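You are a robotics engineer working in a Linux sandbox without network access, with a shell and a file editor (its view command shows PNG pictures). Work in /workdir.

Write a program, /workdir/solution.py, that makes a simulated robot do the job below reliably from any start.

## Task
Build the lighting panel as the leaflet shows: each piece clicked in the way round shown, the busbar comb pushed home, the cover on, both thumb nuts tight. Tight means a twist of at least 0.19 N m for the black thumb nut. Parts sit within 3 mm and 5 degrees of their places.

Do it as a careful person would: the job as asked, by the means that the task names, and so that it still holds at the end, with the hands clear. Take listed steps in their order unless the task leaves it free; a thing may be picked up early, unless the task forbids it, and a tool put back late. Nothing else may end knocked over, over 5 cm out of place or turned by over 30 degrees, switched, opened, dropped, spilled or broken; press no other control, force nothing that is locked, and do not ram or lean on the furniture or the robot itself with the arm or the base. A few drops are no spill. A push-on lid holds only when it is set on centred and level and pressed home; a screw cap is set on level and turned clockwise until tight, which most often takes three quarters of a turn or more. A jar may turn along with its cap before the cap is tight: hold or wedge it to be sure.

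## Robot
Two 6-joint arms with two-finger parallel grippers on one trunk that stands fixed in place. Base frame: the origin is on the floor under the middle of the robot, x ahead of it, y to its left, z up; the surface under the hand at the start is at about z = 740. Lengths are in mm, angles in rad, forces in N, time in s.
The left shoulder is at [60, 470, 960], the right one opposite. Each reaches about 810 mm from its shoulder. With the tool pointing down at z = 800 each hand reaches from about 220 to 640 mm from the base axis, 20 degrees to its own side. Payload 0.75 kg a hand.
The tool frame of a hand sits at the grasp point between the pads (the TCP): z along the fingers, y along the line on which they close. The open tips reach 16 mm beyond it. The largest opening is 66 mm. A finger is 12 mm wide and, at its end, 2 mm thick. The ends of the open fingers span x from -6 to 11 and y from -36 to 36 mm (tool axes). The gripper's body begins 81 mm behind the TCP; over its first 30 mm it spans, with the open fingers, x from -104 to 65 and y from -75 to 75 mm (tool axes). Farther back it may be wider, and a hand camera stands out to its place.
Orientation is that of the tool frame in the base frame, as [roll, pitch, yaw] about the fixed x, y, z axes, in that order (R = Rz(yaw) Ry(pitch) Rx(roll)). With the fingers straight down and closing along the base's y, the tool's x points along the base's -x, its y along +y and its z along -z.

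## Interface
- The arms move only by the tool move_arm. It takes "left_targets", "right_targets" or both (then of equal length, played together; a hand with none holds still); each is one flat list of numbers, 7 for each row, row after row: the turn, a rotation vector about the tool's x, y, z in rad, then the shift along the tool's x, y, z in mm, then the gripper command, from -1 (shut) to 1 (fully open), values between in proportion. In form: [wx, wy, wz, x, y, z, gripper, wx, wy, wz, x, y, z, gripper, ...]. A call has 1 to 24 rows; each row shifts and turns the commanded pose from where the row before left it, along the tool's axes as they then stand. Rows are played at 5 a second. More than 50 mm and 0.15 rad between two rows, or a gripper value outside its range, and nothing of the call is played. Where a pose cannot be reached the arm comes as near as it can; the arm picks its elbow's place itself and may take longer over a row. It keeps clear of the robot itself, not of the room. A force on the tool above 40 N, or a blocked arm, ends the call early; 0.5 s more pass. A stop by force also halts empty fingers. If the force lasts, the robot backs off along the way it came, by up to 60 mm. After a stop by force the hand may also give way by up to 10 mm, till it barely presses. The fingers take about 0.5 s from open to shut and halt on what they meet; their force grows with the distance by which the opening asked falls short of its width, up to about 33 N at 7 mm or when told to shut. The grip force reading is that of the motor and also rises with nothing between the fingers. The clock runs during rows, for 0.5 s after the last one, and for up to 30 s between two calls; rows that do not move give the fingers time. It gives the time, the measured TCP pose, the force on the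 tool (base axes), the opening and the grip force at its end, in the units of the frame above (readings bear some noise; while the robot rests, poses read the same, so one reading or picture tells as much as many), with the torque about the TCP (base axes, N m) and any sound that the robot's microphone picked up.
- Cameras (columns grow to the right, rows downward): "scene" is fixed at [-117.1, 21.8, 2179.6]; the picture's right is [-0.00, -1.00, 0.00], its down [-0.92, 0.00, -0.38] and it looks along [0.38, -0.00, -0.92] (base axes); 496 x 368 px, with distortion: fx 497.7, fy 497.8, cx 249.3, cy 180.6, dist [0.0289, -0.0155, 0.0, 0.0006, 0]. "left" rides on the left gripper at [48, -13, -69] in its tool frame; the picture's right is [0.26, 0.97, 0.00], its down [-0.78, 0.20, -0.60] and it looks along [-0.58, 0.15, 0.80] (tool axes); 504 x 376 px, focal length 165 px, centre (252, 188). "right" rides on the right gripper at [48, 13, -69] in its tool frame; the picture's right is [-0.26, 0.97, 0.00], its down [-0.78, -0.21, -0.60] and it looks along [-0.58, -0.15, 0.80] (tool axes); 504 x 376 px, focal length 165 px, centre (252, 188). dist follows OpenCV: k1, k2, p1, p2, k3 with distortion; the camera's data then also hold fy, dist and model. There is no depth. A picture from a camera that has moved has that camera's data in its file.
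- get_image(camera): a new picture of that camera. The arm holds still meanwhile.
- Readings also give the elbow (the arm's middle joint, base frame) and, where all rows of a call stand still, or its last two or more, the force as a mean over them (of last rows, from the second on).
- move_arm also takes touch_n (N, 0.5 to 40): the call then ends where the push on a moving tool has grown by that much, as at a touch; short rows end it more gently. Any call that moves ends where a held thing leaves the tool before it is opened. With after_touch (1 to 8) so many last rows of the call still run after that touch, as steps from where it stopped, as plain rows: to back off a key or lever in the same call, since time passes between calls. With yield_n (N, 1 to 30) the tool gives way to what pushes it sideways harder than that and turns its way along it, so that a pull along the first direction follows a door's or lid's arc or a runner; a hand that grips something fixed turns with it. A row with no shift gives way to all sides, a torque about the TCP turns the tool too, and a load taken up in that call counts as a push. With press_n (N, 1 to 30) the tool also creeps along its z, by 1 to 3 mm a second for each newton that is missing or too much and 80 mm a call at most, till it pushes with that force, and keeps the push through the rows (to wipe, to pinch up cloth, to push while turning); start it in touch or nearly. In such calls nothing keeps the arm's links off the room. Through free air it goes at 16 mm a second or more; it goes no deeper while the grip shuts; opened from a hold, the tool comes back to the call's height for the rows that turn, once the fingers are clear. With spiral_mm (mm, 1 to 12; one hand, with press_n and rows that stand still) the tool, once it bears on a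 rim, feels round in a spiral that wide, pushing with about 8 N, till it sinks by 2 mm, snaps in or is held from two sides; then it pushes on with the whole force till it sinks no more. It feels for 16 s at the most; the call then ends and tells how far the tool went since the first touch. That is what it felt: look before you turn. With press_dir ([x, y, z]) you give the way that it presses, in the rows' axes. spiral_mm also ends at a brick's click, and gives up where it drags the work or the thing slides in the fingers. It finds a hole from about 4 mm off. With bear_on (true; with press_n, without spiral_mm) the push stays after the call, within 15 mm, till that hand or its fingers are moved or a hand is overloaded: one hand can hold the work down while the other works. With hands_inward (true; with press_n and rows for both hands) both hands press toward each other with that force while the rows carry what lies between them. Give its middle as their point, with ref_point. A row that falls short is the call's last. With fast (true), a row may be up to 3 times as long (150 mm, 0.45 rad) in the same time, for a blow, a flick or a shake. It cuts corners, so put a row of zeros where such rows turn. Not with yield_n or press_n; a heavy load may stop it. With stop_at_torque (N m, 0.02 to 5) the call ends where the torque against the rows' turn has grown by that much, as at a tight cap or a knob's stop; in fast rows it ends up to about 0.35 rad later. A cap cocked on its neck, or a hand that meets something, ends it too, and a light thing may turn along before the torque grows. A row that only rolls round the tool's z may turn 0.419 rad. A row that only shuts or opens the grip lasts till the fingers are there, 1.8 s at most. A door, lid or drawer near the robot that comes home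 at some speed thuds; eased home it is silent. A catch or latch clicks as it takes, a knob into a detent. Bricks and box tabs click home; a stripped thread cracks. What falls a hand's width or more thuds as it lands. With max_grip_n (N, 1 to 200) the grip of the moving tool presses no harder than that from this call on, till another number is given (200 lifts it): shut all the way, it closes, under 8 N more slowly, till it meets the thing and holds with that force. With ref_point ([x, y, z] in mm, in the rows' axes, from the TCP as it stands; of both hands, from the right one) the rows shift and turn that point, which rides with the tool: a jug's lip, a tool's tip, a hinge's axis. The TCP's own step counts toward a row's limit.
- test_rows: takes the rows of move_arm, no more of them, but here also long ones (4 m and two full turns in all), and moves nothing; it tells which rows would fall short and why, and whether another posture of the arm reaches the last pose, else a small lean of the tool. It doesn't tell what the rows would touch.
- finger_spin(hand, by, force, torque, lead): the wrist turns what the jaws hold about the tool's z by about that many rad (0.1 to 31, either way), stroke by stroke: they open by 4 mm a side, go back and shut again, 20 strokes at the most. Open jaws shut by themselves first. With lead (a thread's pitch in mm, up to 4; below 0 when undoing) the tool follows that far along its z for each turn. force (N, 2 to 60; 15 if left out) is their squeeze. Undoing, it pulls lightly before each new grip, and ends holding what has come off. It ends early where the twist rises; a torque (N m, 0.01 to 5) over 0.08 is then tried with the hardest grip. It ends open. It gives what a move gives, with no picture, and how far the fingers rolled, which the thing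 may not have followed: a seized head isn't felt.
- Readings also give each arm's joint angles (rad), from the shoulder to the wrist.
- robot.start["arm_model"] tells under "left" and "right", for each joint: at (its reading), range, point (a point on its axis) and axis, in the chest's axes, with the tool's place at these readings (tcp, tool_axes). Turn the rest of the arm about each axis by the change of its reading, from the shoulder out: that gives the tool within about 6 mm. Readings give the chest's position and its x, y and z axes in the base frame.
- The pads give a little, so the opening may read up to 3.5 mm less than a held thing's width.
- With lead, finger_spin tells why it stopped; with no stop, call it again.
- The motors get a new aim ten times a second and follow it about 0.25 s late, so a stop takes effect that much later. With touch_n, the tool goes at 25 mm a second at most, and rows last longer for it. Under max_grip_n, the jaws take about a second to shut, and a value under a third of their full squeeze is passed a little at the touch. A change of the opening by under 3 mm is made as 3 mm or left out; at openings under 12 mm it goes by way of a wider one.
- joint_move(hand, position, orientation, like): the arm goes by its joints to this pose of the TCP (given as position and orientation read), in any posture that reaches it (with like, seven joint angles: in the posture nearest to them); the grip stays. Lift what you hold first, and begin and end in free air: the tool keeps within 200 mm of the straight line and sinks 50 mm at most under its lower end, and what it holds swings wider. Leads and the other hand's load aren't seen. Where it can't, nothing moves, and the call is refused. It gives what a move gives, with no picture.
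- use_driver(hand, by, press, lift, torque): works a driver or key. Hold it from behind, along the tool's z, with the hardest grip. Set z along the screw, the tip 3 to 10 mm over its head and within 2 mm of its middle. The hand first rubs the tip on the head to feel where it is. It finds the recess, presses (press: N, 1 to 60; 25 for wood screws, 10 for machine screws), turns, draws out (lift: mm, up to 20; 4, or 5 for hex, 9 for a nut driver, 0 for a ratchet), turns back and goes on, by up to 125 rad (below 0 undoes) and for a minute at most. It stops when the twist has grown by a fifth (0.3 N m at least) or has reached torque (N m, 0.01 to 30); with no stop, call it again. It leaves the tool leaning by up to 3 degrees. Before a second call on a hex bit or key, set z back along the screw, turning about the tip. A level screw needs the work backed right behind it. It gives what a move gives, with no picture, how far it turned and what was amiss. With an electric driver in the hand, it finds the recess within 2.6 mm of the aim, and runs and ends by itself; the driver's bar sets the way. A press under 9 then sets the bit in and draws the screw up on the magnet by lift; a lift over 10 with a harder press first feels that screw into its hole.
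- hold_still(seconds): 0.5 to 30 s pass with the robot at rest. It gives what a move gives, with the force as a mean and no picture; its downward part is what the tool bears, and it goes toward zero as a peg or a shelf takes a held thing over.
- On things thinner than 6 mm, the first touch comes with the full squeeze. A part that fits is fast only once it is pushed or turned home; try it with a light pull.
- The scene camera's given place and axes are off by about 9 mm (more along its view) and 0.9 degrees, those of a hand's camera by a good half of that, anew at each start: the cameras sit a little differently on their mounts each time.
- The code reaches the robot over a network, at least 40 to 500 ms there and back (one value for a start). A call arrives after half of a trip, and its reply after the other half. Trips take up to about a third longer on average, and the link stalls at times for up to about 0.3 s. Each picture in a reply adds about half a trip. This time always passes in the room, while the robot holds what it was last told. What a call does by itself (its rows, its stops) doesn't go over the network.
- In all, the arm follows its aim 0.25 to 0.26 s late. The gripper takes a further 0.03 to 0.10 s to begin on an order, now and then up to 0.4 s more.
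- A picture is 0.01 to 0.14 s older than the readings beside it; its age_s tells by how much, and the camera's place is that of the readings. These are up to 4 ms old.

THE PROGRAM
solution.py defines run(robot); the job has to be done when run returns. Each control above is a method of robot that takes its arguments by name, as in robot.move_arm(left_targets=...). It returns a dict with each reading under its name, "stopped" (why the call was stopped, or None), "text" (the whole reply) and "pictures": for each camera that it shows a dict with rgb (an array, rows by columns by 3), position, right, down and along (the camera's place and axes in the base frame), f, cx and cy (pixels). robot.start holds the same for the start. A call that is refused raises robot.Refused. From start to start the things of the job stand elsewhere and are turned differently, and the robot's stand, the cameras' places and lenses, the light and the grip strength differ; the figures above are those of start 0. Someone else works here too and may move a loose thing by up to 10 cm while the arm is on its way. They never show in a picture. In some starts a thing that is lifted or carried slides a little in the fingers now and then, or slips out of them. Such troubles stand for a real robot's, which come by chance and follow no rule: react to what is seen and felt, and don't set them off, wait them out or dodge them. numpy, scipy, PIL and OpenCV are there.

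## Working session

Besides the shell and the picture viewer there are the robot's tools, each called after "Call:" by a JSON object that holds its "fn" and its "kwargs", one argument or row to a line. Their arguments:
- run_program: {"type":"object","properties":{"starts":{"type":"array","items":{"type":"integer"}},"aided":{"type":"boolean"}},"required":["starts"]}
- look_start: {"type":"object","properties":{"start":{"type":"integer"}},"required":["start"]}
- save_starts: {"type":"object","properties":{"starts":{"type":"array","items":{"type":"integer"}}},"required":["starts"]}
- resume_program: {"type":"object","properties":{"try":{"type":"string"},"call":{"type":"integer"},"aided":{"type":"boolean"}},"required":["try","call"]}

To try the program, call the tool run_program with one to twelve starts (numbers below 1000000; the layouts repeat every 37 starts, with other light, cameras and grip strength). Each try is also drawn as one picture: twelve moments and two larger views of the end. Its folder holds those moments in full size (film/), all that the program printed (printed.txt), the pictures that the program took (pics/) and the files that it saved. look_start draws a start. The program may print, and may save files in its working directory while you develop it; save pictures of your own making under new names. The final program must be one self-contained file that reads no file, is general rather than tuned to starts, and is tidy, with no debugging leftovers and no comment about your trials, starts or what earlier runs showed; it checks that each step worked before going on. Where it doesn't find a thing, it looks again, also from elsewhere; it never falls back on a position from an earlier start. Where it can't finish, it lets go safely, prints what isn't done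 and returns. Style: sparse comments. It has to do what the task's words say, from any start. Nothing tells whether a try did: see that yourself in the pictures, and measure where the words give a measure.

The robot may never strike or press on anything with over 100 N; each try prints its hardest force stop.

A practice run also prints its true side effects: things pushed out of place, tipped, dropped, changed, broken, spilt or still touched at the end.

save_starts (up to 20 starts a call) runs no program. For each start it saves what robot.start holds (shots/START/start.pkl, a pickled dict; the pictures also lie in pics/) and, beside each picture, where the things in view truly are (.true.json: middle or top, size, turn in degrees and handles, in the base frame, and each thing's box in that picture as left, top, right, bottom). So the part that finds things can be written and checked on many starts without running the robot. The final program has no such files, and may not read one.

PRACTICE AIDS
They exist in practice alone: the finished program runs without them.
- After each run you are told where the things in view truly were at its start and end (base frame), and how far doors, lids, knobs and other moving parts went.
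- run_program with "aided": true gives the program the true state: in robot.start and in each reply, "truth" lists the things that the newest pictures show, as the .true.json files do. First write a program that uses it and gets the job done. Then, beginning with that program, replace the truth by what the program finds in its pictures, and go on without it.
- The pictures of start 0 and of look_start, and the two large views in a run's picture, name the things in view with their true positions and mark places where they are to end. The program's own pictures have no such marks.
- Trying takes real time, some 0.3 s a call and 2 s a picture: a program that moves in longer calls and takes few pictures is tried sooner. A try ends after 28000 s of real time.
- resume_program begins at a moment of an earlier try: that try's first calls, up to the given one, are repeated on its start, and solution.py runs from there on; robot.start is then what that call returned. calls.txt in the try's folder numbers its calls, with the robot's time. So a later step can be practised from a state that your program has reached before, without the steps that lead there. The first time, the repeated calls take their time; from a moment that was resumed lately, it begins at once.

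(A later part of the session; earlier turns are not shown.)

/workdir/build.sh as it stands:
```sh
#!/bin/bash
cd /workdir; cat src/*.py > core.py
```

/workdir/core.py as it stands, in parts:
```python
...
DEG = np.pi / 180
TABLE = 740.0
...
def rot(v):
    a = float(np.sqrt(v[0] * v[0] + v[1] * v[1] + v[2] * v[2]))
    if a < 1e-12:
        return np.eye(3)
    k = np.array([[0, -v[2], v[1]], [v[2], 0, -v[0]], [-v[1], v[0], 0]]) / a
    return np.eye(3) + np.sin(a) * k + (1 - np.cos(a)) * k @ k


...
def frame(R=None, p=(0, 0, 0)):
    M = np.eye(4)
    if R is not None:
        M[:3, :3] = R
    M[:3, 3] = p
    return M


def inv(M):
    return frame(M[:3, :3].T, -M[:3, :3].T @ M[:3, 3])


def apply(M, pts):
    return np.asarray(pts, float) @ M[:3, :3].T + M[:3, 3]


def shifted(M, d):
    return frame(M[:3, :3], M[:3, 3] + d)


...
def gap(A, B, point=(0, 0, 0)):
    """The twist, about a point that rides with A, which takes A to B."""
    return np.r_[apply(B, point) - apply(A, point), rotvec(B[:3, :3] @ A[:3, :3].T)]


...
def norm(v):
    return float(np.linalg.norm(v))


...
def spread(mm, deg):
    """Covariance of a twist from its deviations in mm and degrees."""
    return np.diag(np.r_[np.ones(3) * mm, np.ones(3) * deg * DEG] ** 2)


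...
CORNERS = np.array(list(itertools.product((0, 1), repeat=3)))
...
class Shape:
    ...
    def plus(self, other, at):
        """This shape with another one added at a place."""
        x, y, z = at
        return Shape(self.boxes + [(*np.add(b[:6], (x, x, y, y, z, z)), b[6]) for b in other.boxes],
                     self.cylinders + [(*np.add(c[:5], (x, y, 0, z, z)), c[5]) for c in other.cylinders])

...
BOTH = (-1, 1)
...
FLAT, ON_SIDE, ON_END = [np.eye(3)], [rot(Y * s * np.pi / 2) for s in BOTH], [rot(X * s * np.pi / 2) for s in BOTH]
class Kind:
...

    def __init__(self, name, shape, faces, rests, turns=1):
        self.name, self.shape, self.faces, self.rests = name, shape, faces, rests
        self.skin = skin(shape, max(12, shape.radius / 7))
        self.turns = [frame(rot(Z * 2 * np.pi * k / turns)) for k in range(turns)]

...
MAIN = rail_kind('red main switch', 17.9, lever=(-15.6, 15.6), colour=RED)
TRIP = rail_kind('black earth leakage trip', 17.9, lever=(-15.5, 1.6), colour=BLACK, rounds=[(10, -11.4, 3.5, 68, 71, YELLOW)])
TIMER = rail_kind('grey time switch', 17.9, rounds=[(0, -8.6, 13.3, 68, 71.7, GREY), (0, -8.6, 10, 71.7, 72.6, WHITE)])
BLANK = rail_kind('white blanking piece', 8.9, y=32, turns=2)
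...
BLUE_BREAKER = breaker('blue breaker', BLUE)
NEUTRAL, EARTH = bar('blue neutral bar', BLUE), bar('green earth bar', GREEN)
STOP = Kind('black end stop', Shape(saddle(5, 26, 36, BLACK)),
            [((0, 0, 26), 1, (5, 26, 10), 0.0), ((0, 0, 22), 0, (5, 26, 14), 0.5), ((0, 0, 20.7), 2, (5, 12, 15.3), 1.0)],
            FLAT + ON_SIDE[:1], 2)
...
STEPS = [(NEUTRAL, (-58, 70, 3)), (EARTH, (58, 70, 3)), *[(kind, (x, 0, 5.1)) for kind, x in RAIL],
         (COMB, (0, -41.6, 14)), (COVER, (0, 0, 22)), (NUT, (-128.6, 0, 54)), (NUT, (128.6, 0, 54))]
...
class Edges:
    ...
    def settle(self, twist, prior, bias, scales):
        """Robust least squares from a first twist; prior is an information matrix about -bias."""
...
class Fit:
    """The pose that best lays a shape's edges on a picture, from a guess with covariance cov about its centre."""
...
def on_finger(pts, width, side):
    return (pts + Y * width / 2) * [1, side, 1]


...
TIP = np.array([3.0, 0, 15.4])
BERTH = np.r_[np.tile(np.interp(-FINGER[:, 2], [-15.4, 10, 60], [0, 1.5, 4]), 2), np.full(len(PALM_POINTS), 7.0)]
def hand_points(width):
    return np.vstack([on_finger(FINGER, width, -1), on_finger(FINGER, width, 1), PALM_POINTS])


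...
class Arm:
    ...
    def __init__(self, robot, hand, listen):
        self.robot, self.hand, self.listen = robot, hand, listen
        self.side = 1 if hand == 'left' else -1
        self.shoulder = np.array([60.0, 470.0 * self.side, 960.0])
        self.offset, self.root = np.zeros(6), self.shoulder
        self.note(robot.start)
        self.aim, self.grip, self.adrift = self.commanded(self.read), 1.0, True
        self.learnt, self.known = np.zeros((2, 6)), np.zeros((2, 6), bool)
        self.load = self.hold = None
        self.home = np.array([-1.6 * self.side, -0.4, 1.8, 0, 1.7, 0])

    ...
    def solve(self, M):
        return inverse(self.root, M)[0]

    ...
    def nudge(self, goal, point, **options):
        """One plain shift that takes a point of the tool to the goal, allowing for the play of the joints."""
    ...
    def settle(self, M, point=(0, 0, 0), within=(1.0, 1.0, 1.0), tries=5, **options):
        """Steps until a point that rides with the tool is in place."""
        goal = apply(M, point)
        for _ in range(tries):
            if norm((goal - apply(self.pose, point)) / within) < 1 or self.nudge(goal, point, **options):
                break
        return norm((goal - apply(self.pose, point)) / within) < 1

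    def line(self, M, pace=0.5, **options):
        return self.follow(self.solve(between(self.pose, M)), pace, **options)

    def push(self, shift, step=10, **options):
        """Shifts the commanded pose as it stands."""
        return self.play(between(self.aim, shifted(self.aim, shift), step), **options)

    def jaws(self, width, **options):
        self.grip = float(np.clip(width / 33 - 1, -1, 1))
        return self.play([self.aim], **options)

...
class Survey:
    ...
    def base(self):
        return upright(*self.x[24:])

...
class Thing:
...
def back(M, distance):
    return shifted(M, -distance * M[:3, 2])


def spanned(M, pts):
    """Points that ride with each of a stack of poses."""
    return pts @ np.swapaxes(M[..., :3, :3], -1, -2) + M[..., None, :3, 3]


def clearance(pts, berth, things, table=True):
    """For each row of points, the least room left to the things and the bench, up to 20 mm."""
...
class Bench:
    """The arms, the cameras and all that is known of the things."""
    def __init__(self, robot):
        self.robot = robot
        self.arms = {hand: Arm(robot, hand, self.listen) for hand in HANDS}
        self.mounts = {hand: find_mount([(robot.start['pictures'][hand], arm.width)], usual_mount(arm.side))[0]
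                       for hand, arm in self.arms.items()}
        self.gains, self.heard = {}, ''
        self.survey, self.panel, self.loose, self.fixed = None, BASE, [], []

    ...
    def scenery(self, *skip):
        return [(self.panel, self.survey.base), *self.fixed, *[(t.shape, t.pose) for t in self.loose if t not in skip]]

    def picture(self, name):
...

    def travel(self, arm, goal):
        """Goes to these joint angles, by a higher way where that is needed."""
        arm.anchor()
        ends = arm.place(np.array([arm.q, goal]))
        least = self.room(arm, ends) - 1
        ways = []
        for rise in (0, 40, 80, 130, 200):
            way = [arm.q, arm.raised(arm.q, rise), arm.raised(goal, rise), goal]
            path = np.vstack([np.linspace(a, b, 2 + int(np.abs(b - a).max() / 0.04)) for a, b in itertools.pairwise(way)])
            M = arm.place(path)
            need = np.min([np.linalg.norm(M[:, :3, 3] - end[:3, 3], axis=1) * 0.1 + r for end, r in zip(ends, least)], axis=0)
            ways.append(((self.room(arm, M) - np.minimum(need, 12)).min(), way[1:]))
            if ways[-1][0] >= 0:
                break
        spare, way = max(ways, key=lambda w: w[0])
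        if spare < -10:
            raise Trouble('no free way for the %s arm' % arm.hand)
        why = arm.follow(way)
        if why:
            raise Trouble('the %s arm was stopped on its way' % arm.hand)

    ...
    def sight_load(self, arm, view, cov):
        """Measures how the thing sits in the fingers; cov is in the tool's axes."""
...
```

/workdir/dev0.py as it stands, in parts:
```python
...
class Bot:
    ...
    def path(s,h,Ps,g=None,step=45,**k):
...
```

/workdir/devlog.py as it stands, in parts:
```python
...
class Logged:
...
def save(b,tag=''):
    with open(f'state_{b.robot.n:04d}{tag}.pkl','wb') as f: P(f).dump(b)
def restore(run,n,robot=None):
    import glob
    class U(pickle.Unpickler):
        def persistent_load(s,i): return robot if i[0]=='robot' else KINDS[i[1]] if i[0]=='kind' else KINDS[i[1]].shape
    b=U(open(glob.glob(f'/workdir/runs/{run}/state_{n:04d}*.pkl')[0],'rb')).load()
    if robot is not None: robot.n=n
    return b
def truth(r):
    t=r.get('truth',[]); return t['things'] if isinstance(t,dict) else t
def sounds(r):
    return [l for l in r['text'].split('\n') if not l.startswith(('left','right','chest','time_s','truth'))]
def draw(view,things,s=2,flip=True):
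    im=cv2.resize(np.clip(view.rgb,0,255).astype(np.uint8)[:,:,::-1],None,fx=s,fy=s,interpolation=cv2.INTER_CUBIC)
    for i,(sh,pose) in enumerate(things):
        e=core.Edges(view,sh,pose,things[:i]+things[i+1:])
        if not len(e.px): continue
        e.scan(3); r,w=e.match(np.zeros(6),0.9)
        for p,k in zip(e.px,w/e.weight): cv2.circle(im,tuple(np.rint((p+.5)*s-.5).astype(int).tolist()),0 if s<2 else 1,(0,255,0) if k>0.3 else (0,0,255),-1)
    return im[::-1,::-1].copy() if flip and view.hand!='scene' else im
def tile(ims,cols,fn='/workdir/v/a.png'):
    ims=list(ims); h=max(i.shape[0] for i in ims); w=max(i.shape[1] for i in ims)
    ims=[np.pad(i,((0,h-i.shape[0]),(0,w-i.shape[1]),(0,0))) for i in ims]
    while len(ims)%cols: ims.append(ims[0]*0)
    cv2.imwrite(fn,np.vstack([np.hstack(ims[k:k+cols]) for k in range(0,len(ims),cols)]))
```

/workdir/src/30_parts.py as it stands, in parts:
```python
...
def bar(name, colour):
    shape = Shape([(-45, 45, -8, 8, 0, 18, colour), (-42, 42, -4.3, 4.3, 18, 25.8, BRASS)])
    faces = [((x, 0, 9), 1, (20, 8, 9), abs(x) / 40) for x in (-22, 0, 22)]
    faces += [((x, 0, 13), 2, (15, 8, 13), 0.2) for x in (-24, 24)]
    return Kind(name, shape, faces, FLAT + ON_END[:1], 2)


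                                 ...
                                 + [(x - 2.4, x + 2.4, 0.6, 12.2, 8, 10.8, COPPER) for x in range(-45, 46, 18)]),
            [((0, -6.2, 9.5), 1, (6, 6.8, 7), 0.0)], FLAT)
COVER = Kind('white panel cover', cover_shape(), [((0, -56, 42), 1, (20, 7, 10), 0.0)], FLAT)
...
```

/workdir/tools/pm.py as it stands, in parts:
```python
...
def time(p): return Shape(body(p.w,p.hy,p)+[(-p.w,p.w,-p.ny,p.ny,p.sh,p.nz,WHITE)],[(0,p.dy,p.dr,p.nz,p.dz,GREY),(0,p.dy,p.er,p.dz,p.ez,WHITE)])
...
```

Call:
{"fn": "run_program", "kwargs": {
  "starts": [0],
  "aided": true
}}

```text
start 0: the program crashed; ended at 89 s after 41 calls; force stops 0; side effects: lb blue1 is still touched; picture: runs/014_start0/film.png
truly, at the start (base frame, mm): busbar comb middle [332.0, 77.0, 748.0], turned 89.0 degrees; white panel cover middle [408.0, 410.0, 766.0], turned -91.0 degrees; blue neutral bar middle [574.0, 322.0, 748.0], turned -150.0 degrees; green earth bar middle [698.0, 419.0, 748.0], turned -154.0 degrees; red main switch middle [504.0, -431.0, 758.0], turned 16.0 degrees; black earth leakage trip middle [407.0, -116.0, 758.0], turned -13.0 degrees; green breaker middle [367.0, -265.0, 778.0], turned -91.0 degrees; green breaker middle [597.0, -148.0, 778.0], turned -80.0 degrees; yellow breaker middle [398.0, -327.0, 778.0], turned -68.0 degrees; blue breaker middle [334.0, -210.0, 778.0], turned -81.0 degrees; blue breaker middle [521.0, -268.0, 778.0], turned -107.0 degrees; grey time switch middle [634.0, -293.0, 758.0], turned -170.0 degrees; white blanking piece middle [320.0, -61.0, 749.0], turned -166.0 degrees; black end stop middle [636.0, -68.0, 745.0], turned -52.0 degrees; black thumb nut middle [766.0, -360.0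, 748.0], turned 75.0 degrees; black thumb nut middle [555.0, -335.0, 748.0], turned 175.0 degrees
truly, at the end (base frame, mm): busbar comb middle [332.0, 77.0, 748.0], turned 89.0 degrees; white panel cover middle [408.0, 410.0, 766.0], turned -91.0 degrees; blue neutral bar middle [574.0, 322.0, 748.0], turned -150.0 degrees; green earth bar middle [698.0, 419.0, 748.0], turned -154.0 degrees; red main switch middle [504.0, -431.0, 758.0], turned 16.0 degrees; black earth leakage trip middle [407.0, -116.0, 758.0], turned -13.0 degrees; green breaker middle [367.0, -265.0, 778.0], turned -91.0 degrees; green breaker middle [597.0, -148.0, 778.0], turned -80.0 degrees; yellow breaker middle [398.0, -327.0, 778.0], turned -68.0 degrees; blue breaker middle [442.0, -11.0, 821.0], turned -90.0 degrees; blue breaker middle [521.0, -268.0, 778.0], turned -107.0 degrees; grey time switch middle [634.0, -293.0, 758.0], turned -170.0 degrees; white blanking piece middle [320.0, -61.0, 749.0], turned -166.0 degrees; black end stop middle [636.0, -68.0, 745.0], turned -52.0 degrees; black thumb nut middle [766.0, -360.0, 748.0], turned 75.0 degrees; black thumb nut middle [555.0, -335.0, 748.0], turned 175.0 degrees
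[-0.56  0.1   0.06  1.93  3.14  3.01] [ 0.46 -0.01  0.12  0.05  1.26 -3.03] [465.03  76.7   -1.57] 9
fit 0.48916073661264725 [-6.81  0.91 -0.3   0.   -0.    0.01]
   [-1.23 -1.19 -1.49] [-0.25  0.33  0.23]
   [-0.53 -0.38  0.2 ] [-0.25  0.33  0.23]
   [1.36 1.13 0.64] [ 0.28 -0.24  0.27]
   [-0.23 -0.18  0.94] [ 0.28 -0.24  0.27]
   [0.06 0.12 0.51] [ 0.53 -0.44  0.21]

   [ 0.2   0.37 -0.23] [-0.24  0.28  0.29]
   [0.3  0.38 0.5 ] [ 0.34 -0.23  0.22]
   [-0.1   0.07  0.  ] [ 0.34 -0.23  0.22]
44.2 32.4 []
held 0.43668160293082003 [-1.27 -2.15 -0.63  0.   -0.01 -0.  ]
room -54.130004073437135
Traceback (most recent call last):
  File "solution.py", line 31, in run
    b.travel(arm,arm.solve(M)); rep(M)
    ~~~~~~~~^^^^^^^^^^^^^^^^^^
  File "/workdir/core.py", line 1022, in travel
    raise Trouble('the %s arm was stopped on its way' % arm.hand)
core.Trouble: the right arm was stopped on its way
```

```bash
cd /workdir && cat $(ls -d runs/* | tail -1)/printed.txt | cut -c1-330
```

```text
[-0.56  0.1   0.06  1.93  3.14  3.01] [ 0.46 -0.01  0.12  0.05  1.26 -3.03] [465.03  76.7   -1.57] 9
fit 0.48916073661264725 [-6.81  0.91 -0.3   0.   -0.    0.01]
   [-1.23 -1.19 -1.49] [-0.25  0.33  0.23]
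   [-0.53 -0.38  0.2 ] [-0.25  0.33  0.23]
   [1.36 1.13 0.64] [ 0.28 -0.24  0.27]
   [-0.23 -0.18  0.94] [ 0.28 -0.24  0.27]
   [0.06 0.12 0.51] [ 0.53 -0.44  0.21]

   [ 0.2   0.37 -0.23] [-0.24  0.28  0.29]
   [0.3  0.38 0.5 ] [ 0.34 -0.23  0.22]
   [-0.1   0.07  0.  ] [ 0.34 -0.23  0.22]
44.2 32.4 []
held 0.43668160293082003 [-1.27 -2.15 -0.63  0.   -0.01 -0.  ]
room -54.130004073437135
Traceback (most recent call last):
  File "solution.py", line 31, in run
    b.travel(arm,arm.solve(M)); rep(M)
    ~~~~~~~~^^^^^^^^^^^^^^^^^^
  File "/workdir/core.py", line 1022, in travel
    raise Trouble('the %s arm was stopped on its way' % arm.hand)
core.Trouble: the right arm was stopped on its way
```

```bash
cd /workdir && cat > src/80_plan.py <<'E'
# ---------------------------------------------------------------- planning

BALLS = np.array([(3, 2, 11, 6), (2.5, 4, 1, 8), (2, 8, -11, 12), (0, 13, -27, 17), (0, 18, -48, 23), (0, 18, -68, 23)])
PALM_BALLS = np.array([(0, y, -92, 27) for y in (-55, -20, 20, 55)]
                      + [(42, 0, -85, 33), (-40, 0, -122, 34), (-80, 0, -117, 34), (0, 0, -140, 42), (0, 0, -190, 42)])
REGRASP, HANDOVER = 3.0, 3.5


class Grasps:
    """The ways to hold a kind of part: tool poses in its frame, with their widths, openings and costs."""

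    def __init__(self, kind):
        rows = []
        for middle, axis, half, penalty in kind.faces:
            y, (u, v) = np.eye(3)[axis], np.delete(np.eye(3), axis, 0)
            width = 2.0 * half[axis]
            opening = min(66.0, width + 14)
            for a in np.arange(0, 360, 15 if penalty else 10) * DEG:
                z = np.cos(a) * u + np.sin(a) * v
                deepest = min(13.0, (np.array(half) / np.maximum(np.abs(z), 1e-6)).min() - 2)
                for flip in BOTH:
                    R = np.c_[np.cross(flip * y, z), flip * y, z]
                    depths = np.arange(deepest, -0.1, -1.0)
                    G = np.array([frame(R, middle + d * z - R @ TIP) for d in depths])
                    pts = spanned(G, hand_points(width + 3))
                    good = np.flatnonzero(clearance(pts, BERTH * 0.6, [(kind.shape, np.eye(4))], False) > 1.2)
                    rows += [(G[k], width, opening, penalty + 0.06 * max(0, 9 - depths[k])) for k in good[:5:4]]
        self.kind = kind
        self.pose, self.width, self.opening, self.cost = (np.array(column) for column in zip(*rows))
        self.hand = np.array([apply(G, hand_points(w)) for G, w in zip(self.pose, self.opening)])
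        self.meetings = None

    def balls(self):
        fingers = [np.array([np.c_[on_finger(BALLS[:, :3], w, s), BALLS[:, 3]] for w in self.opening]) for s in BOTH]
        balls = np.concatenate([*fingers, np.tile(PALM_BALLS, (len(self.pose), 1, 1))], axis=1)
        return spanned(self.pose, balls[..., :3]).astype(np.float32), balls[0, :, 3]

    def meeting(self, left, right, pitch):
        """Poses in the air in which the two hands can hold the part by these grasps."""
        a, b = self.pose[left], self.pose[right]
        across = b[:, :3, 2] - a[:, :3, 2]
        across /= np.linalg.norm(across, axis=1)[:, None]
        ahead = a[:, :3, 2] + b[:, :3, 2] + 1e-3 * a[:, :3, 0]
        ahead -= across * (ahead * across).sum(1)[:, None]
        ahead /= np.linalg.norm(ahead, axis=1)[:, None]
        M = np.tile(np.eye(4), (len(a), 1, 1))
        M[:, :3, :3] = rot(Y * pitch) @ np.stack([ahead, across, np.cross(ahead, across)], axis=1)
        M[:, :3, 3] = np.array([380.0, 0, 950]) - M[:, :3, :3] @ self.kind.shape.centre
        return M

    def handovers(self, arms):
        """Cost and pitch of a handover for each left and right grasp."""
        if self.meetings is None:
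            n = len(self.pose)
            centres, radii = self.balls()
            cost, pitches = np.full((n, n), np.inf), np.zeros((n, n))
            cosine = self.pose[:, :3, 2] @ self.pose[:, :3, 2].T
            for i in range(n):
                j = np.flatnonzero(cosine[i] < 0.3)
                squares = (centres[j] ** 2).sum(2)[..., None] + (centres[i] ** 2).sum(1) - 2 * centres[j] @ centres[i].T
                room = (np.sqrt(np.maximum(squares, 0)) - radii[:, None] - radii).min((1, 2))
                cost[i, j] = np.where(room > 6, np.exp(-room / 15) * 1.5, np.inf)
            left, right = np.nonzero(np.isfinite(cost))
            options = np.array([0.6, 1.1, 1.55])
            ease = np.array([effort(arms['left'], M @ self.pose[left], 0.1) + effort(arms['right'], M @ self.pose[right], 0.1)
                             for M in (self.meeting(left, right, pitch) for pitch in options)])
            cost[left, right] += ease.min(0)
            pitches[left, right] = options[ease.argmin(0)]
            self.meetings = cost, pitches
        return self.meetings


def effort(arm, M, lean=0.6, rise=30):
    """Cost of working at these tool poses; infinite where the arm cannot get there and away."""
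    behind, above = M.copy(), M.copy()
    behind[..., :3, 3] -= 45 * M[..., :3, 2]
    above[..., 2, 3] += rise
    room = arm.room(M)
    fine = (room > 4) & (arm.room(behind) > 0) & (arm.room(above) > 1)
    tilt = np.arccos(np.clip(-M[..., 2, 2], -1, 1))
    return np.where(fine, lean * (tilt / (45 * DEG)) ** 2 + 0.8 * np.exp(-np.maximum(room, 0) / 12), np.inf)


class Plan:
    """The cheapest chain of picks, set-downs and handovers that brings a part to its seat."""

    def __init__(self, bench, thing, grasps, seat, avoid=()):
        self.bench, self.thing, self.grasps = bench, thing, grasps
        self.arms = list(bench.arms.values())
        self.things = bench.scenery(thing)
        self.seats = [seat @ turn for turn in thing.kind.turns]
        seated = np.array([[self.seating(arm, seat) for seat in self.seats] for arm in self.arms])
        self.seat_of, self.seated = seated.argmin(1), seated.min(1) + grasps.cost
        self.taking = np.array([self.holding(arm, thing) for arm in self.arms])
        for a, g in avoid:
            self.taking[a, g] += 2.5
        self.spots = self.staged = None

    def tight(self, cost, M, pts):
        """Adds a cost for little room round the hand, where there is a cost."""
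        k = np.flatnonzero(np.isfinite(cost))
        if len(k):
            room = np.minimum(*[clearance(pts(k) - d * M[k, None, :3, 2], BERTH, self.things) for d in (0, 22)])
            cost[k] += np.where(room > 0.9, np.exp(-room / 3), np.inf)
        return cost

    def seating(self, arm, seat):
        g, kind = self.grasps, self.thing.kind
        M = seat @ g.pose
        cost = effort(arm, M, 1.2, kind.rise)
        cost[(g.pose[:, 2, 2] > -np.cos(kind.lean)) | (np.abs(g.pose[:, 1, 1]) < 0.9)] = np.inf
        return self.tight(cost, M, lambda k: spanned(M[k], np.array([hand_points(w + 5) for w in g.width[k]])))

    def holding(self, arm, thing):
        g = self.grasps
        if any(a.load is thing for a in self.arms):
            cost = np.full(len(g.pose), np.inf)
            if arm.load is thing:
                cost[arm.grasp] = 0
            return cost
        M = thing.pose @ g.pose
        return self.tight(effort(arm, M), M, lambda k: apply(thing.pose, g.hand[k]))

    def stage(self):
        """Poses on free wood, with the cost of each grasp there; neighbours are checked when one is chosen."""
        g, kind = self.grasps, self.thing.kind
        spots, costs = [], []
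        places = self.bench.free_places(self.thing)
        for R in kind.stands:
            low = (apply(kind.resting(R, np.zeros(2)), g.hand)[..., 2] - TABLE - BERTH).min(1)
            k = np.flatnonzero(low > 1.2)
            M = np.array([kind.resting(rot(Z * a * DEG) @ R, xy) for xy, _ in places for a in range(0, 360, 30)]).reshape(-1, 4, 4)
            cost = np.full((len(M), 2, len(g.pose)), np.inf)
            for a, arm in enumerate(self.arms):
                cost[:, a, k] = effort(arm, M[:, None] @ g.pose[k]) + np.exp(-low[k] / 3) + np.repeat([c for _, c in places], 12)[:, None]
            spots.append(M)
            costs.append(cost)
        self.spots, self.staged = np.concatenate(spots), np.concatenate(costs)
        self.checked = np.zeros(self.staged.shape[:2], bool)

    def best(self):
        """The moves, each as (what, arm, grasp, pose), or None."""
        cost = self.taking + self.seated
        if cost.min() < REGRASP + 1 + self.taking.min() + self.seated.min() or not self.thing.kind.stands and cost.min() < np.inf:
            a, g = np.unravel_index(cost.argmin(), cost.shape)
            return [('take', self.arms[a], g, None), ('fit', self.arms[a], g, self.seats[self.seat_of[a, g]])]
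        if self.spots is None:
            self.stage()
        while True:
            moves, fresh = self.chain()
            if not fresh:
                return moves
            for s, a in fresh:
                pose = self.spots[s]
                self.checked[s, a] = True
                self.tight(self.staged[s, a], pose @ self.grasps.pose, lambda k: apply(pose, self.grasps.hand[k]))

    def chain(self):
        g = self.grasps
        passing, pitches = g.handovers(self.bench.arms)
        passing = np.array([passing, passing.T])
        levels = [(self.seated, None, None, None)]
        for _ in range(3):
            value = levels[-1][0]
            resting = (self.staged + value).min((1, 2), initial=np.inf)
            down = self.staged + resting[:, None, None]
            over = passing + value[::-1, None]
            options = np.array([value, down.min(0, initial=np.inf) + REGRASP + g.cost, over.min(2) + HANDOVER + g.cost])
            levels.append((options.min(0), options.argmin(0), down, over))
        total = self.taking + levels[-1][0]
        if total.min() == np.inf:
            return None, []
        a, k = np.unravel_index(total.argmin(), total.shape)
        moves, used = [('take', self.arms[a], k, None)], []
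        for (value, *_), (_, choice, down, over) in reversed(list(itertools.pairwise(levels))):
            if choice[a, k] == 1:
                s = down[:, a, k].argmin()
                moves.append(('set', self.arms[a], k, self.spots[s]))
                used.append((s, a))
                a, k = np.unravel_index((self.staged[s] + value).argmin(), value.shape)
                moves.append(('take', self.arms[a], k, None))
                used.append((s, a))
            elif choice[a, k] == 2:
                other = over[a, k].argmin()
                left, right = (other, k) if a else (k, other)
                a, k = 1 - a, other
                moves.append(('pass', self.arms[a], k, g.meeting([left], [right], pitches[left, right])[0]))
        moves.append(('fit', self.arms[a], k, self.seats[self.seat_of[a, k]]))
        return moves, {key for key in used if not self.checked[key]}


E
python3 - <<'E'
s=open('/workdir/src/30_parts.py').read()
s=s.replace('''    def __init__(self, name, shape, faces, rests, turns=1):
        self.name, self.shape, self.faces, self.rests = name, shape, faces, rests
''','''    def __init__(self, name, shape, faces, rests, turns=1, rise=20, lean=50):
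        self.name, self.shape, self.faces, self.rests = name, shape, faces, rests
        self.stands, self.rise, self.lean = rests, rise, lean * DEG
''')
open('/workdir/src/30_parts.py','w').write(s)
s=open('/workdir/src/70_bench.py').read()
s=s.replace('''    def travel(self''','''    def free_places(self, thing):
        """Spots of bare wood with room for a thing, each with a cost for near neighbours."""
        grid = np.mgrid[280:661:20, -560:561:20].reshape(2, -1).T.astype(float)
        room = np.full(len(grid), 300.0) if self.wood is None else self.wood(grid) + 15
        for shape, pose in self.scenery(thing):
            box = apply(pose, shape.bounds[0] + CORNERS * (shape.bounds[1] - shape.bounds[0]))
            hull = cv2.convexHull(box[:, :2].astype(np.float32))
            room = np.minimum(room, [-cv2.pointPolygonTest(hull, p, True) for p in grid.tolist()])
        room -= thing.shape.radius
        places = []
        for k in np.argsort(np.linalg.norm(grid - [380, 0], axis=1) - 6 * np.minimum(room, 50)):
            if room[k] > 8 and len(places) < 14 and all(norm(grid[k] - xy) > 75 for xy, _ in places):
                places.append((grid[k], 0.8 * np.exp(-room[k] / 20)))
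        return places

    def travel(self''').replace("self.gains, self.heard = {}, ''","self.gains, self.heard, self.wood = {}, '', None")
open('/workdir/src/70_bench.py','w').write(s)
s=open('/workdir/src/50_arm.py').read()
s=s.replace("self.load = self.hold = None","self.load = self.hold = self.grasp = None")
open('/workdir/src/50_arm.py','w').write(s)
E
./build.sh; ls runs/014_start0
cat > tools/plan1.py <<'E'
import sys; sys.path.insert(0,'/workdir')
from core import *; from devlog import *
import glob
b=restore('014_start0',int(glob.glob('/workdir/runs/014_start0/state_*')[0][-8:-4])); b.wood=None
for k,R,xy,yaw in[(MAIN,ON_SIDE[0],(504,-431),16),(TRIP,ON_SIDE[1],(407,-116),0),(TIMER,ON_SIDE[1],(634,-293),100),(BLANK,ON_SIDE[1],(320,-61),40),(STOP,ON_SIDE[0],(636,-68),0),(NEUTRAL,ON_END[0],(574,322),-150),(EARTH,ON_END[0],(698,419),-154)]:
    b.loose.append(Thing(k,k.resting(rot(Z*yaw*DEG)@R,np.array(xy))))
GR={}
for kind,at in STEPS:
    t0=time.time(); g=GR.setdefault(kind,None) or Grasps(kind); GR[kind]=g; t1=time.time()
    th=[t for t in b.loose if t.kind is kind][0]
    p=Plan(b,th,g,b.survey.base@frame(p=at)); t2=time.time(); m=p.best(); t3=time.time()
    def desc(x):
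        w,a,k,P=x; P=th.pose if P is None else P; M=P@g.pose[k]
        return f'{w} {a.hand[0]} ax{np.abs(g.pose[k][:3,1]).argmax()} z{g.pose[k][:3,2].round(1)}'+(f' tilt{np.arccos(-M[2,2])/DEG:.0f}' if x[3] is not None or x is m[0] else '')+(f' at{P[:2,3].round()}' if w=='set' else '')
    print(kind.name,len(g.pose),f'{t1-t0:.1f} {t2-t1:.1f} {t3-t2:.1f}',p.taking.min(1),p.seated.min(1),'\n    ',m and ' | '.join(map(desc,m)))
    b.loose.remove(th); b.panel=b.panel.plus(kind.shape,at)
E
python3 tools/plan1.py
```

```text
calls.pkl
calls.txt
film
film.png
pics
printed.txt
solution.py
state_0027.pkl
blue neutral bar 528 0.3 0.2 0.9 [0.18  inf] [1.36  inf] 
     take l ax2 z[0. 1. 0.] tilt0 | pass r ax2 z[1.  0.3 0. ] tilt38 | pass l ax1 z[-0. -0. -1.] tilt45 | fit l ax1 z[-0. -0. -1.] tilt0
green earth bar 528 0.3 0.0 0.9 [0.56  inf] [inf inf] 
     None
red main switch 258 0.5 0.1 0.4 [ inf 0.01] [0.02  inf] 
     take r ax1 z[-0.8 -0.  -0.6] tilt40 | set r ax1 z[-0.8 -0.  -0.6] tilt50 at[280. 200.] | take l ax1 z[-0. -0. -1.] | fit l ax1 z[-0. -0. -1.] tilt0
black earth leakage trip 258 0.5 0.1 0.4 [0.78 0.04] [0.11  inf] 
     take l ax2 z[ 0.9 -0.5  0. ] tilt30 | set l ax2 z[ 0.9 -0.5  0. ] tilt30 at[639. 347.] | take l ax1 z[ 0.6  0.  -0.8] | fit l ax1 z[ 0.6  0.  -0.8] tilt40
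green breaker 274 0.4 0.1 0.4 [ inf 0.01] [0.41  inf] 
     take r ax1 z[-0.6 -0.  -0.8] tilt40 | set r ax1 z[-0.6 -0.  -0.8] tilt40 at[280. 200.] | take l ax1 z[-0. -0. -1.] | fit l ax1 z[-0. -0. -1.] tilt0
green breaker 274 0.0 0.1 0.2 [ inf 0.35] [0.45 1.95] 
     take r ax0 z[ 0.   0.3 -1. ] tilt15 | set r ax0 z[ 0.   0.3 -1. ] tilt15 at[ 360. -460.] | take r ax1 z[-0.6 -0.  -0.8] | fit r ax1 z[-0.6 -0.  -0.8] tilt40
yellow breaker 274 0.5 0.1 0.0 [ inf 0.01] [0.49 1.69] 
     take r ax1 z[-0.6 -0.  -0.8] tilt40 | fit r ax1 z[-0.6 -0.  -0.8] tilt40
blue breaker 274 0.6 0.1 0.0 [1.27 0.01] [0.52 1.3 ] 
     take r ax1 z[-0.5 -0.  -0.9] tilt30 | fit r ax1 z[-0.5 -0.  -0.9] tilt30
blue breaker 274 0.0 0.1 0.0 [ inf 0.02] [0.57 1.15] 
     take r ax1 z[-0.3 -0.  -0.9] tilt20 | fit r ax1 z[-0.3 -0.  -0.9] tilt20
grey time switch 258 0.5 0.1 0.5 [ inf 0.11] [0.66 0.46] 
     take r ax2 z[ 1.  -0.3  0. ] tilt15 | set r ax2 z[ 1.  -0.3  0. ] tilt15 at[ 289. -318.] | take r ax1 z[ 0.8  0.  -0.6] | set r ax1 z[ 0.8  0.  -0.6] tilt50 at[ 400. -260.] | take r ax1 z[-0.3 -0.  -0.9] | fit r ax1 z[-0.3 -0.  -0.9] tilt20
white blanking piece 198 0.2 0.2 0.5 [0.95 0.32] [0.95 0.61] 
     take r ax1 z[1.  0.  0.2] tilt10 | set r ax1 z[1.  0.  0.2] tilt10 at[ 409. -277.] | take r ax1 z[ 0.8  0.  -0.6] | fit r ax1 z[ 0.8  0.  -0.6] tilt50
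black end stop 232 0.2 0.2 0.2 [inf inf] [inf 2.6] 
     NoneTraceback (most recent call last):
  File "/workdir/tools/plan1.py", line 9, in <module>
    t0=time.time(); g=GR.setdefault(kind,None) or Grasps(kind); GR[kind]=g; t1=time.time()
                                                  ~~~~~~^^^^^^
  File "/workdir/core.py", line 1121, in __init__
    self.pose, self.width, self.opening, self.cost = (np.array(column) for column in zip(*rows))
    ^^^^^^^^^^^^^^^^^^^^^^^^^^^^^^^^^^^^^^^^^^^^^^
ValueError: not enough values to unpack (expected 4, got 0)
```

```bash
cd /workdir && python3 - <<'E'
s=open('/workdir/src/80_plan.py').read()
s=s.replace('''                deepest = min(13.0, (np.array(half) / np.maximum(np.abs(z), 1e-6)).min() - 2)
''','''                inside = np.array(half) - 1.8 - 5 * np.abs(np.cross(y, z))
                deepest = min(13.0, *(inside / np.abs(z + 1e-9))[np.abs(z) > 0.3])
''').replace("depths = np.arange(deepest, -0.1, -1.0)","depths = np.arange(deepest, min(deepest, 0) - 0.1, -1.0)").replace("hand_points(width + 3)","hand_points(width + 4)")
open('/workdir/src/80_plan.py','w').write(s)
s=open('/workdir/src/30_parts.py').read()
s=s.replace("[((x, 0, 9), 1, (20, 8, 9), abs(x) / 40) for x in (-22, 0, 22)]","[((x, 0, 11.5), 1, (20, 8, 6.8), abs(x) / 40) for x in (-22, 0, 22)]")
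s=s.replace("[((0, -6.2, 9.5), 1, (6, 6.8, 7), 0.0)]","[((0, -6.2, 12.5), 1, (9, 6.8, 4), 0.0)]")
open('/workdir/src/30_parts.py','w').write(s)
E
./build.sh; python3 tools/plan1.py
```

```text
blue neutral bar 384 0.2 0.1 0.5 [0.19  inf] [0.88  inf] 
     take l ax2 z[0. 1. 0.] tilt0 | pass r ax2 z[1.  0.3 0. ] tilt38 | pass l ax1 z[-0.2 -0.  -1. ] tilt50 | fit l ax1 z[-0.2 -0.  -1. ] tilt10
green earth bar 384 0.2 0.0 0.5 [0.49  inf] [2.35  inf] 
     take l ax2 z[-0.3  1.   0. ] tilt15 | pass r ax2 z[1.  0.3 0. ] tilt45 | pass l ax1 z[-0.5 -0.  -0.9] tilt59 | fit l ax1 z[-0.5 -0.  -0.9] tilt30
red main switch 258 0.4 0.1 0.3 [ inf 0.01] [0.02  inf] 
     take r ax1 z[-0.8 -0.  -0.6] tilt40 | set r ax1 z[-0.8 -0.  -0.6] tilt50 at[280. 200.] | take l ax1 z[-0. -0. -1.] | fit l ax1 z[-0. -0. -1.] tilt0
black earth leakage trip 258 0.4 0.1 0.3 [0.77 0.04] [0.11  inf] 
     take l ax2 z[ 0.9 -0.5  0. ] tilt30 | set l ax2 z[ 0.9 -0.5  0. ] tilt30 at[639. 347.] | take l ax1 z[ 0.6  0.  -0.8] | fit l ax1 z[ 0.6  0.  -0.8] tilt40
green breaker 272 0.3 0.1 0.4 [ inf 0.01] [0.41  inf] 
     take r ax1 z[-0.6 -0.  -0.8] tilt40 | set r ax1 z[-0.6 -0.  -0.8] tilt40 at[280. 200.] | take l ax1 z[-0. -0. -1.] | fit l ax1 z[-0. -0. -1.] tilt0
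green breaker 272 0.0 0.1 0.1 [ inf 0.35] [0.45 2.04] 
     take r ax0 z[ 0.   0.7 -0.7] tilt45 | set r ax0 z[ 0.   0.7 -0.7] tilt45 at[280. 200.] | take l ax1 z[-0. -0. -1.] | fit l ax1 z[-0. -0. -1.] tilt0
yellow breaker 272 0.3 0.1 0.0 [ inf 0.01] [0.49 1.74] 
     take r ax1 z[-0.5 -0.  -0.9] tilt30 | fit r ax1 z[-0.5 -0.  -0.9] tilt30
blue breaker 272 0.3 0.1 0.0 [1.18 0.01] [0.52 1.39] 
     take r ax1 z[-0.5 -0.  -0.9] tilt30 | fit r ax1 z[-0.5 -0.  -0.9] tilt30
blue breaker 272 0.0 0.1 0.0 [ inf 0.02] [0.57 1.19] 
     take r ax1 z[-0.3 -0.  -0.9] tilt20 | fit r ax1 z[-0.3 -0.  -0.9] tilt20
grey time switch 258 0.4 0.1 0.5 [ inf 0.11] [0.64 0.45] 
     take r ax2 z[ 1.  -0.3  0. ] tilt15 | set r ax2 z[ 1.  -0.3  0. ] tilt15 at[ 289. -318.] | take r ax1 z[ 0.8  0.  -0.6] | set r ax1 z[ 0.8  0.  -0.6] tilt50 at[ 400. -260.] | take r ax1 z[-0.3 -0.  -0.9] | fit r ax1 z[-0.3 -0.  -0.9] tilt20
white blanking piece 212 0.2 0.2 0.7 [0.63 0.37] [1.06 0.61] 
     take r ax1 z[1.  0.  0.2] tilt10 | set r ax1 z[1.  0.  0.2] tilt10 at[ 409. -277.] | take r ax1 z[ 0.8  0.  -0.6] | fit r ax1 z[ 0.8  0.  -0.6] tilt50
black end stop 200 0.1 0.1 0.2 [inf inf] [inf 1.7] 
     None
busbar comb 26 0.0 0.1 0.0 [0.1  0.39] [inf inf] 
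     None
white panel cover 44 0.2 0.1 0.0 [0.04  inf] [0.17 0.84] 
     take l ax1 z[-0. -0. -1.] tilt0 | fit l ax1 z[-0. -0. -1.] tilt0
black thumb nut 120 0.0 1.3 0.0 [inf inf] [0.52  inf] 
     None
black thumb nut 120 0.0 1.0 0.0 [ inf 0.15] [1.77 0.69] 
     take r ax1 z[-0.2 -0.  -1. ] tilt10 | fit r ax1 z[-0.2 -0.  -1. ] tilt10
```

```bash
cd /workdir && cat > src/90_job.py <<'E'
# ---------------------------------------------------------------- handling

ON_BENCH = spread((4, 4, 1.2), (0.4, 0.4, 3))


class Fitter:
    """Does the job, step by step."""

    def __init__(self, robot):
        self.bench = Bench(robot)
        self.grasps = {}

    def ways(self, kind):
        if kind not in self.grasps:
            self.grasps[kind] = Grasps(kind)
        return self.grasps[kind]

    def close_in(self, arm, thing, g, cov):
        """Looks at a thing from behind the grasp, moves in and shuts the fingers on it."""
        bench, ways = self.bench, self.ways(thing.kind)
        G = ways.pose[g]
        view = bench.picture(arm.hand)
        fit = Fit(view, thing.shape, thing.pose, cov, bench.scenery(thing))
        print('  look', round(fit.share, 2), fit.twist[:3], fit.twist[3:] / DEG)
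        M = fit.pose @ G
        arm.jaws(ways.opening[g], rest=0)
        arm.line(back(M, 20))
        arm.settle(back(M, 14), TIP, 2.0, 2)
        arm.settle(M, TIP, 1.0, 4)
        hold = inv(arm.pose) @ fit.pose
        hold[1, 3] -= apply(hold, G[:3, 3])[1]
        arm.jaws(0, rest=1)
        print('  width', arm.width, ways.width[g])
        return hold

    def take(self, arm, thing, g):
        bench, ways = self.bench, self.ways(thing.kind)
        arm.jaws(66, rest=0)
        bench.travel(arm, arm.solve(back(thing.pose @ ways.pose[g], 45)))
        arm.hold = self.close_in(arm, thing, g, ON_BENCH)
        arm.load, arm.grasp = thing, g
        arm.line(shifted(arm.pose, Z * 28))
        fit = bench.sight_load(arm, bench.picture(arm.hand), spread((1.5, 1, 1.5), (1, 3, 1.5)))
        print('  held', round(fit.share, 2), fit.twist[:3], fit.twist[3:] / DEG)


E
./build.sh
cat > solution.py <<'E'
import sys; sys.path.insert(0,'/workdir')
from core import *
from devlog import *
def run(robot):
    robot=Logged(robot); F=Fitter.__new__(Fitter); F.grasps={}; b=F.bench=restore('014_start0',27,robot); b.wood=None; S=b.survey
    arm=b.arms['right']; th=[t for t in b.loose if t.kind is BLUE_BREAKER and t.pose[0,3]<400][0]
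    p=Plan(b,th,F.ways(th.kind),S.base@frame(p=(45,0,5.1))); m=p.best(); print([x[0] for x in m])
    F.take(arm,th,m[0][2])
    seat=S.base@frame(p=(45,0,5.1))
    M=shifted(seat@inv(arm.hold),Z*18); print('room',arm.room(M))
    b.travel(arm,arm.solve(M))
    v=b.picture('right'); h0=arm.hold; f=b.sight_load(arm,v,spread(1,1)); print('held',f.share,f.twist[:3],f.twist[3:]/DEG)
    f=Fit(v,b.panel,S.base,spread(2,.4),b.scenery()[1:]); print('base',f.share,f.twist[:3],f.twist[3:]/DEG)
    b.local=f.pose; ims=[draw(v,[(b.panel,b.local)]+b.scenery()[1:])]
    seat=b.local@frame(p=(45,0,5.1)); foot=arm.hold[:3,3]
    def rep(): t=gap(np.eye(4),inv(seat)@arm.pose@arm.hold); print('  ',t[:3],t[3:]/DEG,arm.force,sounds(robot.last))
    arm.line(shifted(seat@inv(arm.hold),Z*11)); rep()
    for k in range(3): arm.nudge(apply(seat,Z*8),foot); rep()
    save(b); print('call',robot.n)
    for k in range(9):
        arm.push(-Z*2); rep()
    v=b.picture('right'); h0=arm.hold; f=b.sight_load(arm,v,spread(1.5,1.5)); print('held',f.share,f.twist[:3],f.twist[3:]/DEG); rep()
    tile(ims+[draw(v,b.scenery())],2)
E
```

```text
(no output)
```

Call:
{"fn": "resume_program", "kwargs": {
  "try": "014_start0",
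  "call": 27,
  "aided": true
}}

```text
start 0: the program ran to its end; ended at 109 s after 28 calls; force stops 0; side effects: lb blue1 is still touched; picture: runs/015_start0/film.png
truly, at the start (base frame, mm): busbar comb middle [332.0, 77.0, 748.0], turned 89.0 degrees; white panel cover middle [408.0, 410.0, 766.0], turned -91.0 degrees; blue neutral bar middle [574.0, 322.0, 748.0], turned -150.0 degrees; green earth bar middle [698.0, 419.0, 748.0], turned -154.0 degrees; red main switch middle [504.0, -431.0, 758.0], turned 16.0 degrees; black earth leakage trip middle [407.0, -116.0, 758.0], turned -13.0 degrees; green breaker middle [367.0, -265.0, 778.0], turned -91.0 degrees; green breaker middle [597.0, -148.0, 778.0], turned -80.0 degrees; yellow breaker middle [398.0, -327.0, 778.0], turned -68.0 degrees; blue breaker middle [334.0, -210.0, 778.0], turned -81.0 degrees; blue breaker middle [521.0, -268.0, 778.0], turned -107.0 degrees; grey time switch middle [634.0, -293.0, 758.0], turned -170.0 degrees; white blanking piece middle [320.0, -61.0, 749.0], turned -166.0 degrees; black end stop middle [636.0, -68.0, 745.0], turned -52.0 degrees; black thumb nut middle [766.0, -360.0, 748.0], turned 75.0 degrees; black thumb nut middle [555.0, -335.0, 748.0], turned 175.0 degrees
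truly, at the end (base frame, mm): busbar comb middle [332.0, 77.0, 748.0], turned 89.0 degrees; white panel cover middle [408.0, 410.0, 766.0], turned -91.0 degrees; blue neutral bar middle [574.0, 322.0, 748.0], turned -150.0 degrees; green earth bar middle [698.0, 419.0, 748.0], turned -154.0 degrees; red main switch middle [504.0, -431.0, 758.0], turned 16.0 degrees; black earth leakage trip middle [407.0, -116.0, 758.0], turned -13.0 degrees; green breaker middle [367.0, -265.0, 778.0], turned -91.0 degrees; green breaker middle [597.0, -148.0, 778.0], turned -80.0 degrees; yellow breaker middle [398.0, -327.0, 778.0], turned -68.0 degrees; blue breaker middle [476.0, 31.0, 785.0], turned -90.0 degrees; blue breaker middle [521.0, -268.0, 778.0], turned -107.0 degrees; grey time switch middle [634.0, -293.0, 758.0], turned -170.0 degrees; white blanking piece middle [320.0, -61.0, 749.0], turned -166.0 degrees; black end stop middle [636.0, -68.0, 745.0], turned -52.0 degrees; black thumb nut middle [766.0, -360.0, 748.0], turned 75.0 degrees; black thumb nut middle [555.0, -335.0, 748.0], turned 175.0 degrees
['take', 'fit']
  look 0.63 [-7.78  1.68 -0.04] [-0.05  0.24  0.16]
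  width 44.2 45.0
  held 0.37 [-0.09 -0.51 -0.47] [-0.1  -0.07 -0.12]
room 4.164994392414769
held 0.5765446613964885 [-0.09 -0.03 -0.04] [0.13 0.13 0.1 ]
base 0.5826816246726283 [0.29 0.96 0.96] [ 0.19  0.11 -0.07]
   [ 0.9  -0.92  7.36] [-0.18 -0.39  0.08] [0.4 1.4 0.9] []
   [ 1.45 -1.07  2.69] [-0.58 -0.77  0.39] [-9.  -9.3 -0.3] []
   [ 0.25 -0.76  6.88] [-0.68 -0.77  0.37] [-7.8 -8.1  0.2] []
   [ 0.11 -0.66  6.89] [-0.67 -0.65  0.37] [-4.1 -5.4 -0.4] []
call 45
   [ 0.64 -0.41  3.69] [-0.73 -0.76  0.16] [ 4.6  5.  -0.9] []
   [ 0.84 -0.51  3.59] [-0.73 -0.76  0.16] [-4.  -4.3 -0.4] []
   [-0.22  0.78  3.78] [-0.56 -0.55  0.11] [ 0.9  1.2 -0.4] []
   [-0.38  0.18 -0.61] [-0.66 -0.48 -0.14] [6.9 6.8 2.7] []
   [-0.38  0.08 -0.51] [-0.66 -0.48 -0.14] [1.  2.7 2.4] []
   [-0.28 -0.02 -0.51] [-0.66 -0.48 -0.14] [-8.5 -7.2  0.8] []
   [-0.61  0.08 -0.61] [-0.65 -0.36 -0.14] [-3.7 -3.9  2.8] []
   [-1.68  0.39 -0.8 ] [-0.64 -0.13 -0.14] [4.8 4.3 6.8] []
   [-2.37  0.5  -1.  ] [-0.63  0.04 -0.14] [3.5 3.5 8.4] []
held 0.6114688013952365 [-0.27 -0.48 -0.02] [-1.31  0.63  0.17]
   [-1.02 -0.2  -1.01] [-1.26 -1.27  0.02] [3.5 3.5 8.4] ['taken']
```

```bash
cd /workdir && cat > solution.py <<'E'
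import sys; sys.path.insert(0,'/workdir')
from core import *
from devlog import *
def run(robot):
    robot=Logged(robot); F=Fitter.__new__(Fitter); F.grasps={}; b=F.bench=restore('015_start0',45,robot); b.wood=None; S=b.survey
    arm=b.arms['right']; th=arm.load
    seat=b.local@frame(p=(45,0,5.1)); foot=arm.hold[:3,3]
    def rep(s=''): t=gap(np.eye(4),inv(seat)@arm.pose@arm.hold); print(s,t[:3],t[3:]/DEG,arm.force,sounds(robot.last))
    def tr(): b.picture('scene'); print([(t['centre'],t['yaw'],t['tilt']) for t in truth(robot.last) if 'blue br' in t['name'] and t['centre'][1]>0])
    for k in range(14):
        arm.push(-Z*2.5); rep(k)
        if k in(4,8,13): tr()
        if arm.force[2]>30 or arm.adrift: break
    v=b.picture('right'); h0=arm.hold; f=b.sight_load(arm,v,spread(1.5,2.5)); print('held',f.share,f.twist[:3],f.twist[3:]/DEG); rep()
    save(b); print(robot.n)
    tile([draw(v,b.scenery())],1)
E
```

```text
(no output)
```

Call:
{"fn": "resume_program", "kwargs": {
  "try": "015_start0",
  "call": 45,
  "aided": true
}}

```text
start 0: the program ran to its end; ended at 116 s after 18 calls; force stops 0; side effects: lb blue1 is still touched; picture: runs/016_start0/film.png
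truly, at the start (base frame, mm): busbar comb middle [332.0, 77.0, 748.0], turned 89.0 degrees; white panel cover middle [408.0, 410.0, 766.0], turned -91.0 degrees; blue neutral bar middle [574.0, 322.0, 748.0], turned -150.0 degrees; green earth bar middle [698.0, 419.0, 748.0], turned -154.0 degrees; red main switch middle [504.0, -431.0, 758.0], turned 16.0 degrees; black earth leakage trip middle [407.0, -116.0, 758.0], turned -13.0 degrees; green breaker middle [367.0, -265.0, 778.0], turned -91.0 degrees; green breaker middle [597.0, -148.0, 778.0], turned -80.0 degrees; yellow breaker middle [398.0, -327.0, 778.0], turned -68.0 degrees; blue breaker middle [334.0, -210.0, 778.0], turned -81.0 degrees; blue breaker middle [521.0, -268.0, 778.0], turned -107.0 degrees; grey time switch middle [634.0, -293.0, 758.0], turned -170.0 degrees; white blanking piece middle [320.0, -61.0, 749.0], turned -166.0 degrees; black end stop middle [636.0, -68.0, 745.0], turned -52.0 degrees; black thumb nut middle [766.0, -360.0, 748.0], turned 75.0 degrees; black thumb nut middle [555.0, -335.0, 748.0], turned 175.0 degrees
truly, at the end (base frame, mm): busbar comb middle [332.0, 77.0, 748.0], turned 89.0 degrees; white panel cover middle [408.0, 410.0, 766.0], turned -91.0 degrees; blue neutral bar middle [574.0, 322.0, 748.0], turned -150.0 degrees; green earth bar middle [698.0, 419.0, 748.0], turned -154.0 degrees; red main switch middle [504.0, -431.0, 758.0], turned 16.0 degrees; black earth leakage trip middle [407.0, -116.0, 758.0], turned -13.0 degrees; green breaker middle [367.0, -265.0, 778.0], turned -91.0 degrees; green breaker middle [597.0, -148.0, 778.0], turned -80.0 degrees; yellow breaker middle [398.0, -327.0, 778.0], turned -68.0 degrees; blue breaker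 middle [476.0, 32.0, 784.0], turned -90.0 degrees; blue breaker middle [521.0, -268.0, 778.0], turned -107.0 degrees; grey time switch middle [634.0, -293.0, 758.0], turned -170.0 degrees; white blanking piece middle [320.0, -61.0, 749.0], turned -166.0 degrees; black end stop middle [636.0, -68.0, 745.0], turned -52.0 degrees; black thumb nut middle [766.0, -360.0, 748.0], turned 75.0 degrees; black thumb nut middle [555.0, -335.0, 748.0], turned 175.0 degrees
0 [ 0.54 -0.4   2.89] [-0.73 -0.77  0.05] [ 3.8  4.8 -1.2] []
1 [ 0.74 -0.4   2.79] [-0.73 -0.76  0.05] [-2.3 -3.5 -0.3] []
2 [-0.55  0.9   1.88] [-0.55 -0.43 -0.07] [2.9 3.5 1.3] []
3 [-0.52  0.38 -0.61] [-0.65 -0.36 -0.14] [0.3 0.9 1.8] []
4 [-0.62  0.38 -0.61] [-0.65 -0.36 -0.14] [2.1 2.6 2.4] []
[([476.0, 31.0, 785.0], -90.0, 1)]
5 [-0.95  0.48 -0.71] [-0.65 -0.25 -0.14] [2.7 1.5 6.3] []
6 [-1.05  0.49 -0.71] [-0.65 -0.25 -0.14] [ 1.4 -0.1  7.7] []
7 [-1.58  0.59 -0.7 ] [-0.64 -0.13 -0.14] [0.2 0.4 8.1] []
8 [-2.8   1.04 -1.  ] [-0.4   0.31 -0.22] [-2.7 -3.5  9.3] []
[([476.0, 32.0, 784.0], -90.0, 2)]
9 [-2.89  1.04 -1.  ] [-0.4   0.31 -0.22] [-6.3 -7.6 10.2] []
10 [-3.23  1.05 -1.1 ] [-0.39  0.43 -0.22] [-6.6 -4.8 10.6] []
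11 [-4.15  1.1  -1.9 ] [-0.34  0.54 -0.12] [-1.9 -2.2 14.5] ['heard: snap']
12 [-4.18  1.16 -1.9 ] [-0.28  0.65 -0.14] [-0.5 -2.3 15.1] []
13 [-4.42  1.26 -1.99] [-0.27  0.77 -0.14] [-0.9 -3.1 17.4] []
[([476.0, 32.0, 784.0], -90.0, 3)]
held 0.6215176036960575 [-0.33 -1.2   0.28] [-3.71  0.97  0.22]
 [-0.74  0.27 -1.65] [-1.25 -2.94  0.06] [-0.9 -3.1 17.4] ['taken']
63
```

```bash
cd /workdir && cat > solution.py <<'E'
import sys; sys.path.insert(0,'/workdir')
from core import *
from devlog import *
def run(robot):
    robot=Logged(robot); F=Fitter.__new__(Fitter); F.grasps={}; b=F.bench=restore('016_start0',63,robot); b.wood=None; S=b.survey
    arm=b.arms['right']; th=arm.load
    seat=b.local@frame(p=(45,0,5.1)); foot=arm.hold[:3,3]
    def rep(s=''): t=gap(np.eye(4),inv(seat)@arm.pose@arm.hold); print(s,t[:3],t[3:]/DEG,arm.force,sounds(robot.last))
    def tr(): b.picture('scene'); print([(t['centre'],t['yaw'],t['tilt']) for t in truth(robot.last) if 'blue br' in t['name'] and t['centre'][1]>0])
    arm.push(Z*22); rep(); tr()
    for k in range(5): arm.push(seat[:3,0]*4); rep(k)
    tr()
    arm.push(-seat[:3,0]*14); rep()
    for k in range(4): arm.push(Z*8); rep(k)
    tr()
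    arm.push(-Z*30); rep()
    arm.jaws(60); tr()
E
```

```text
(no output)
```

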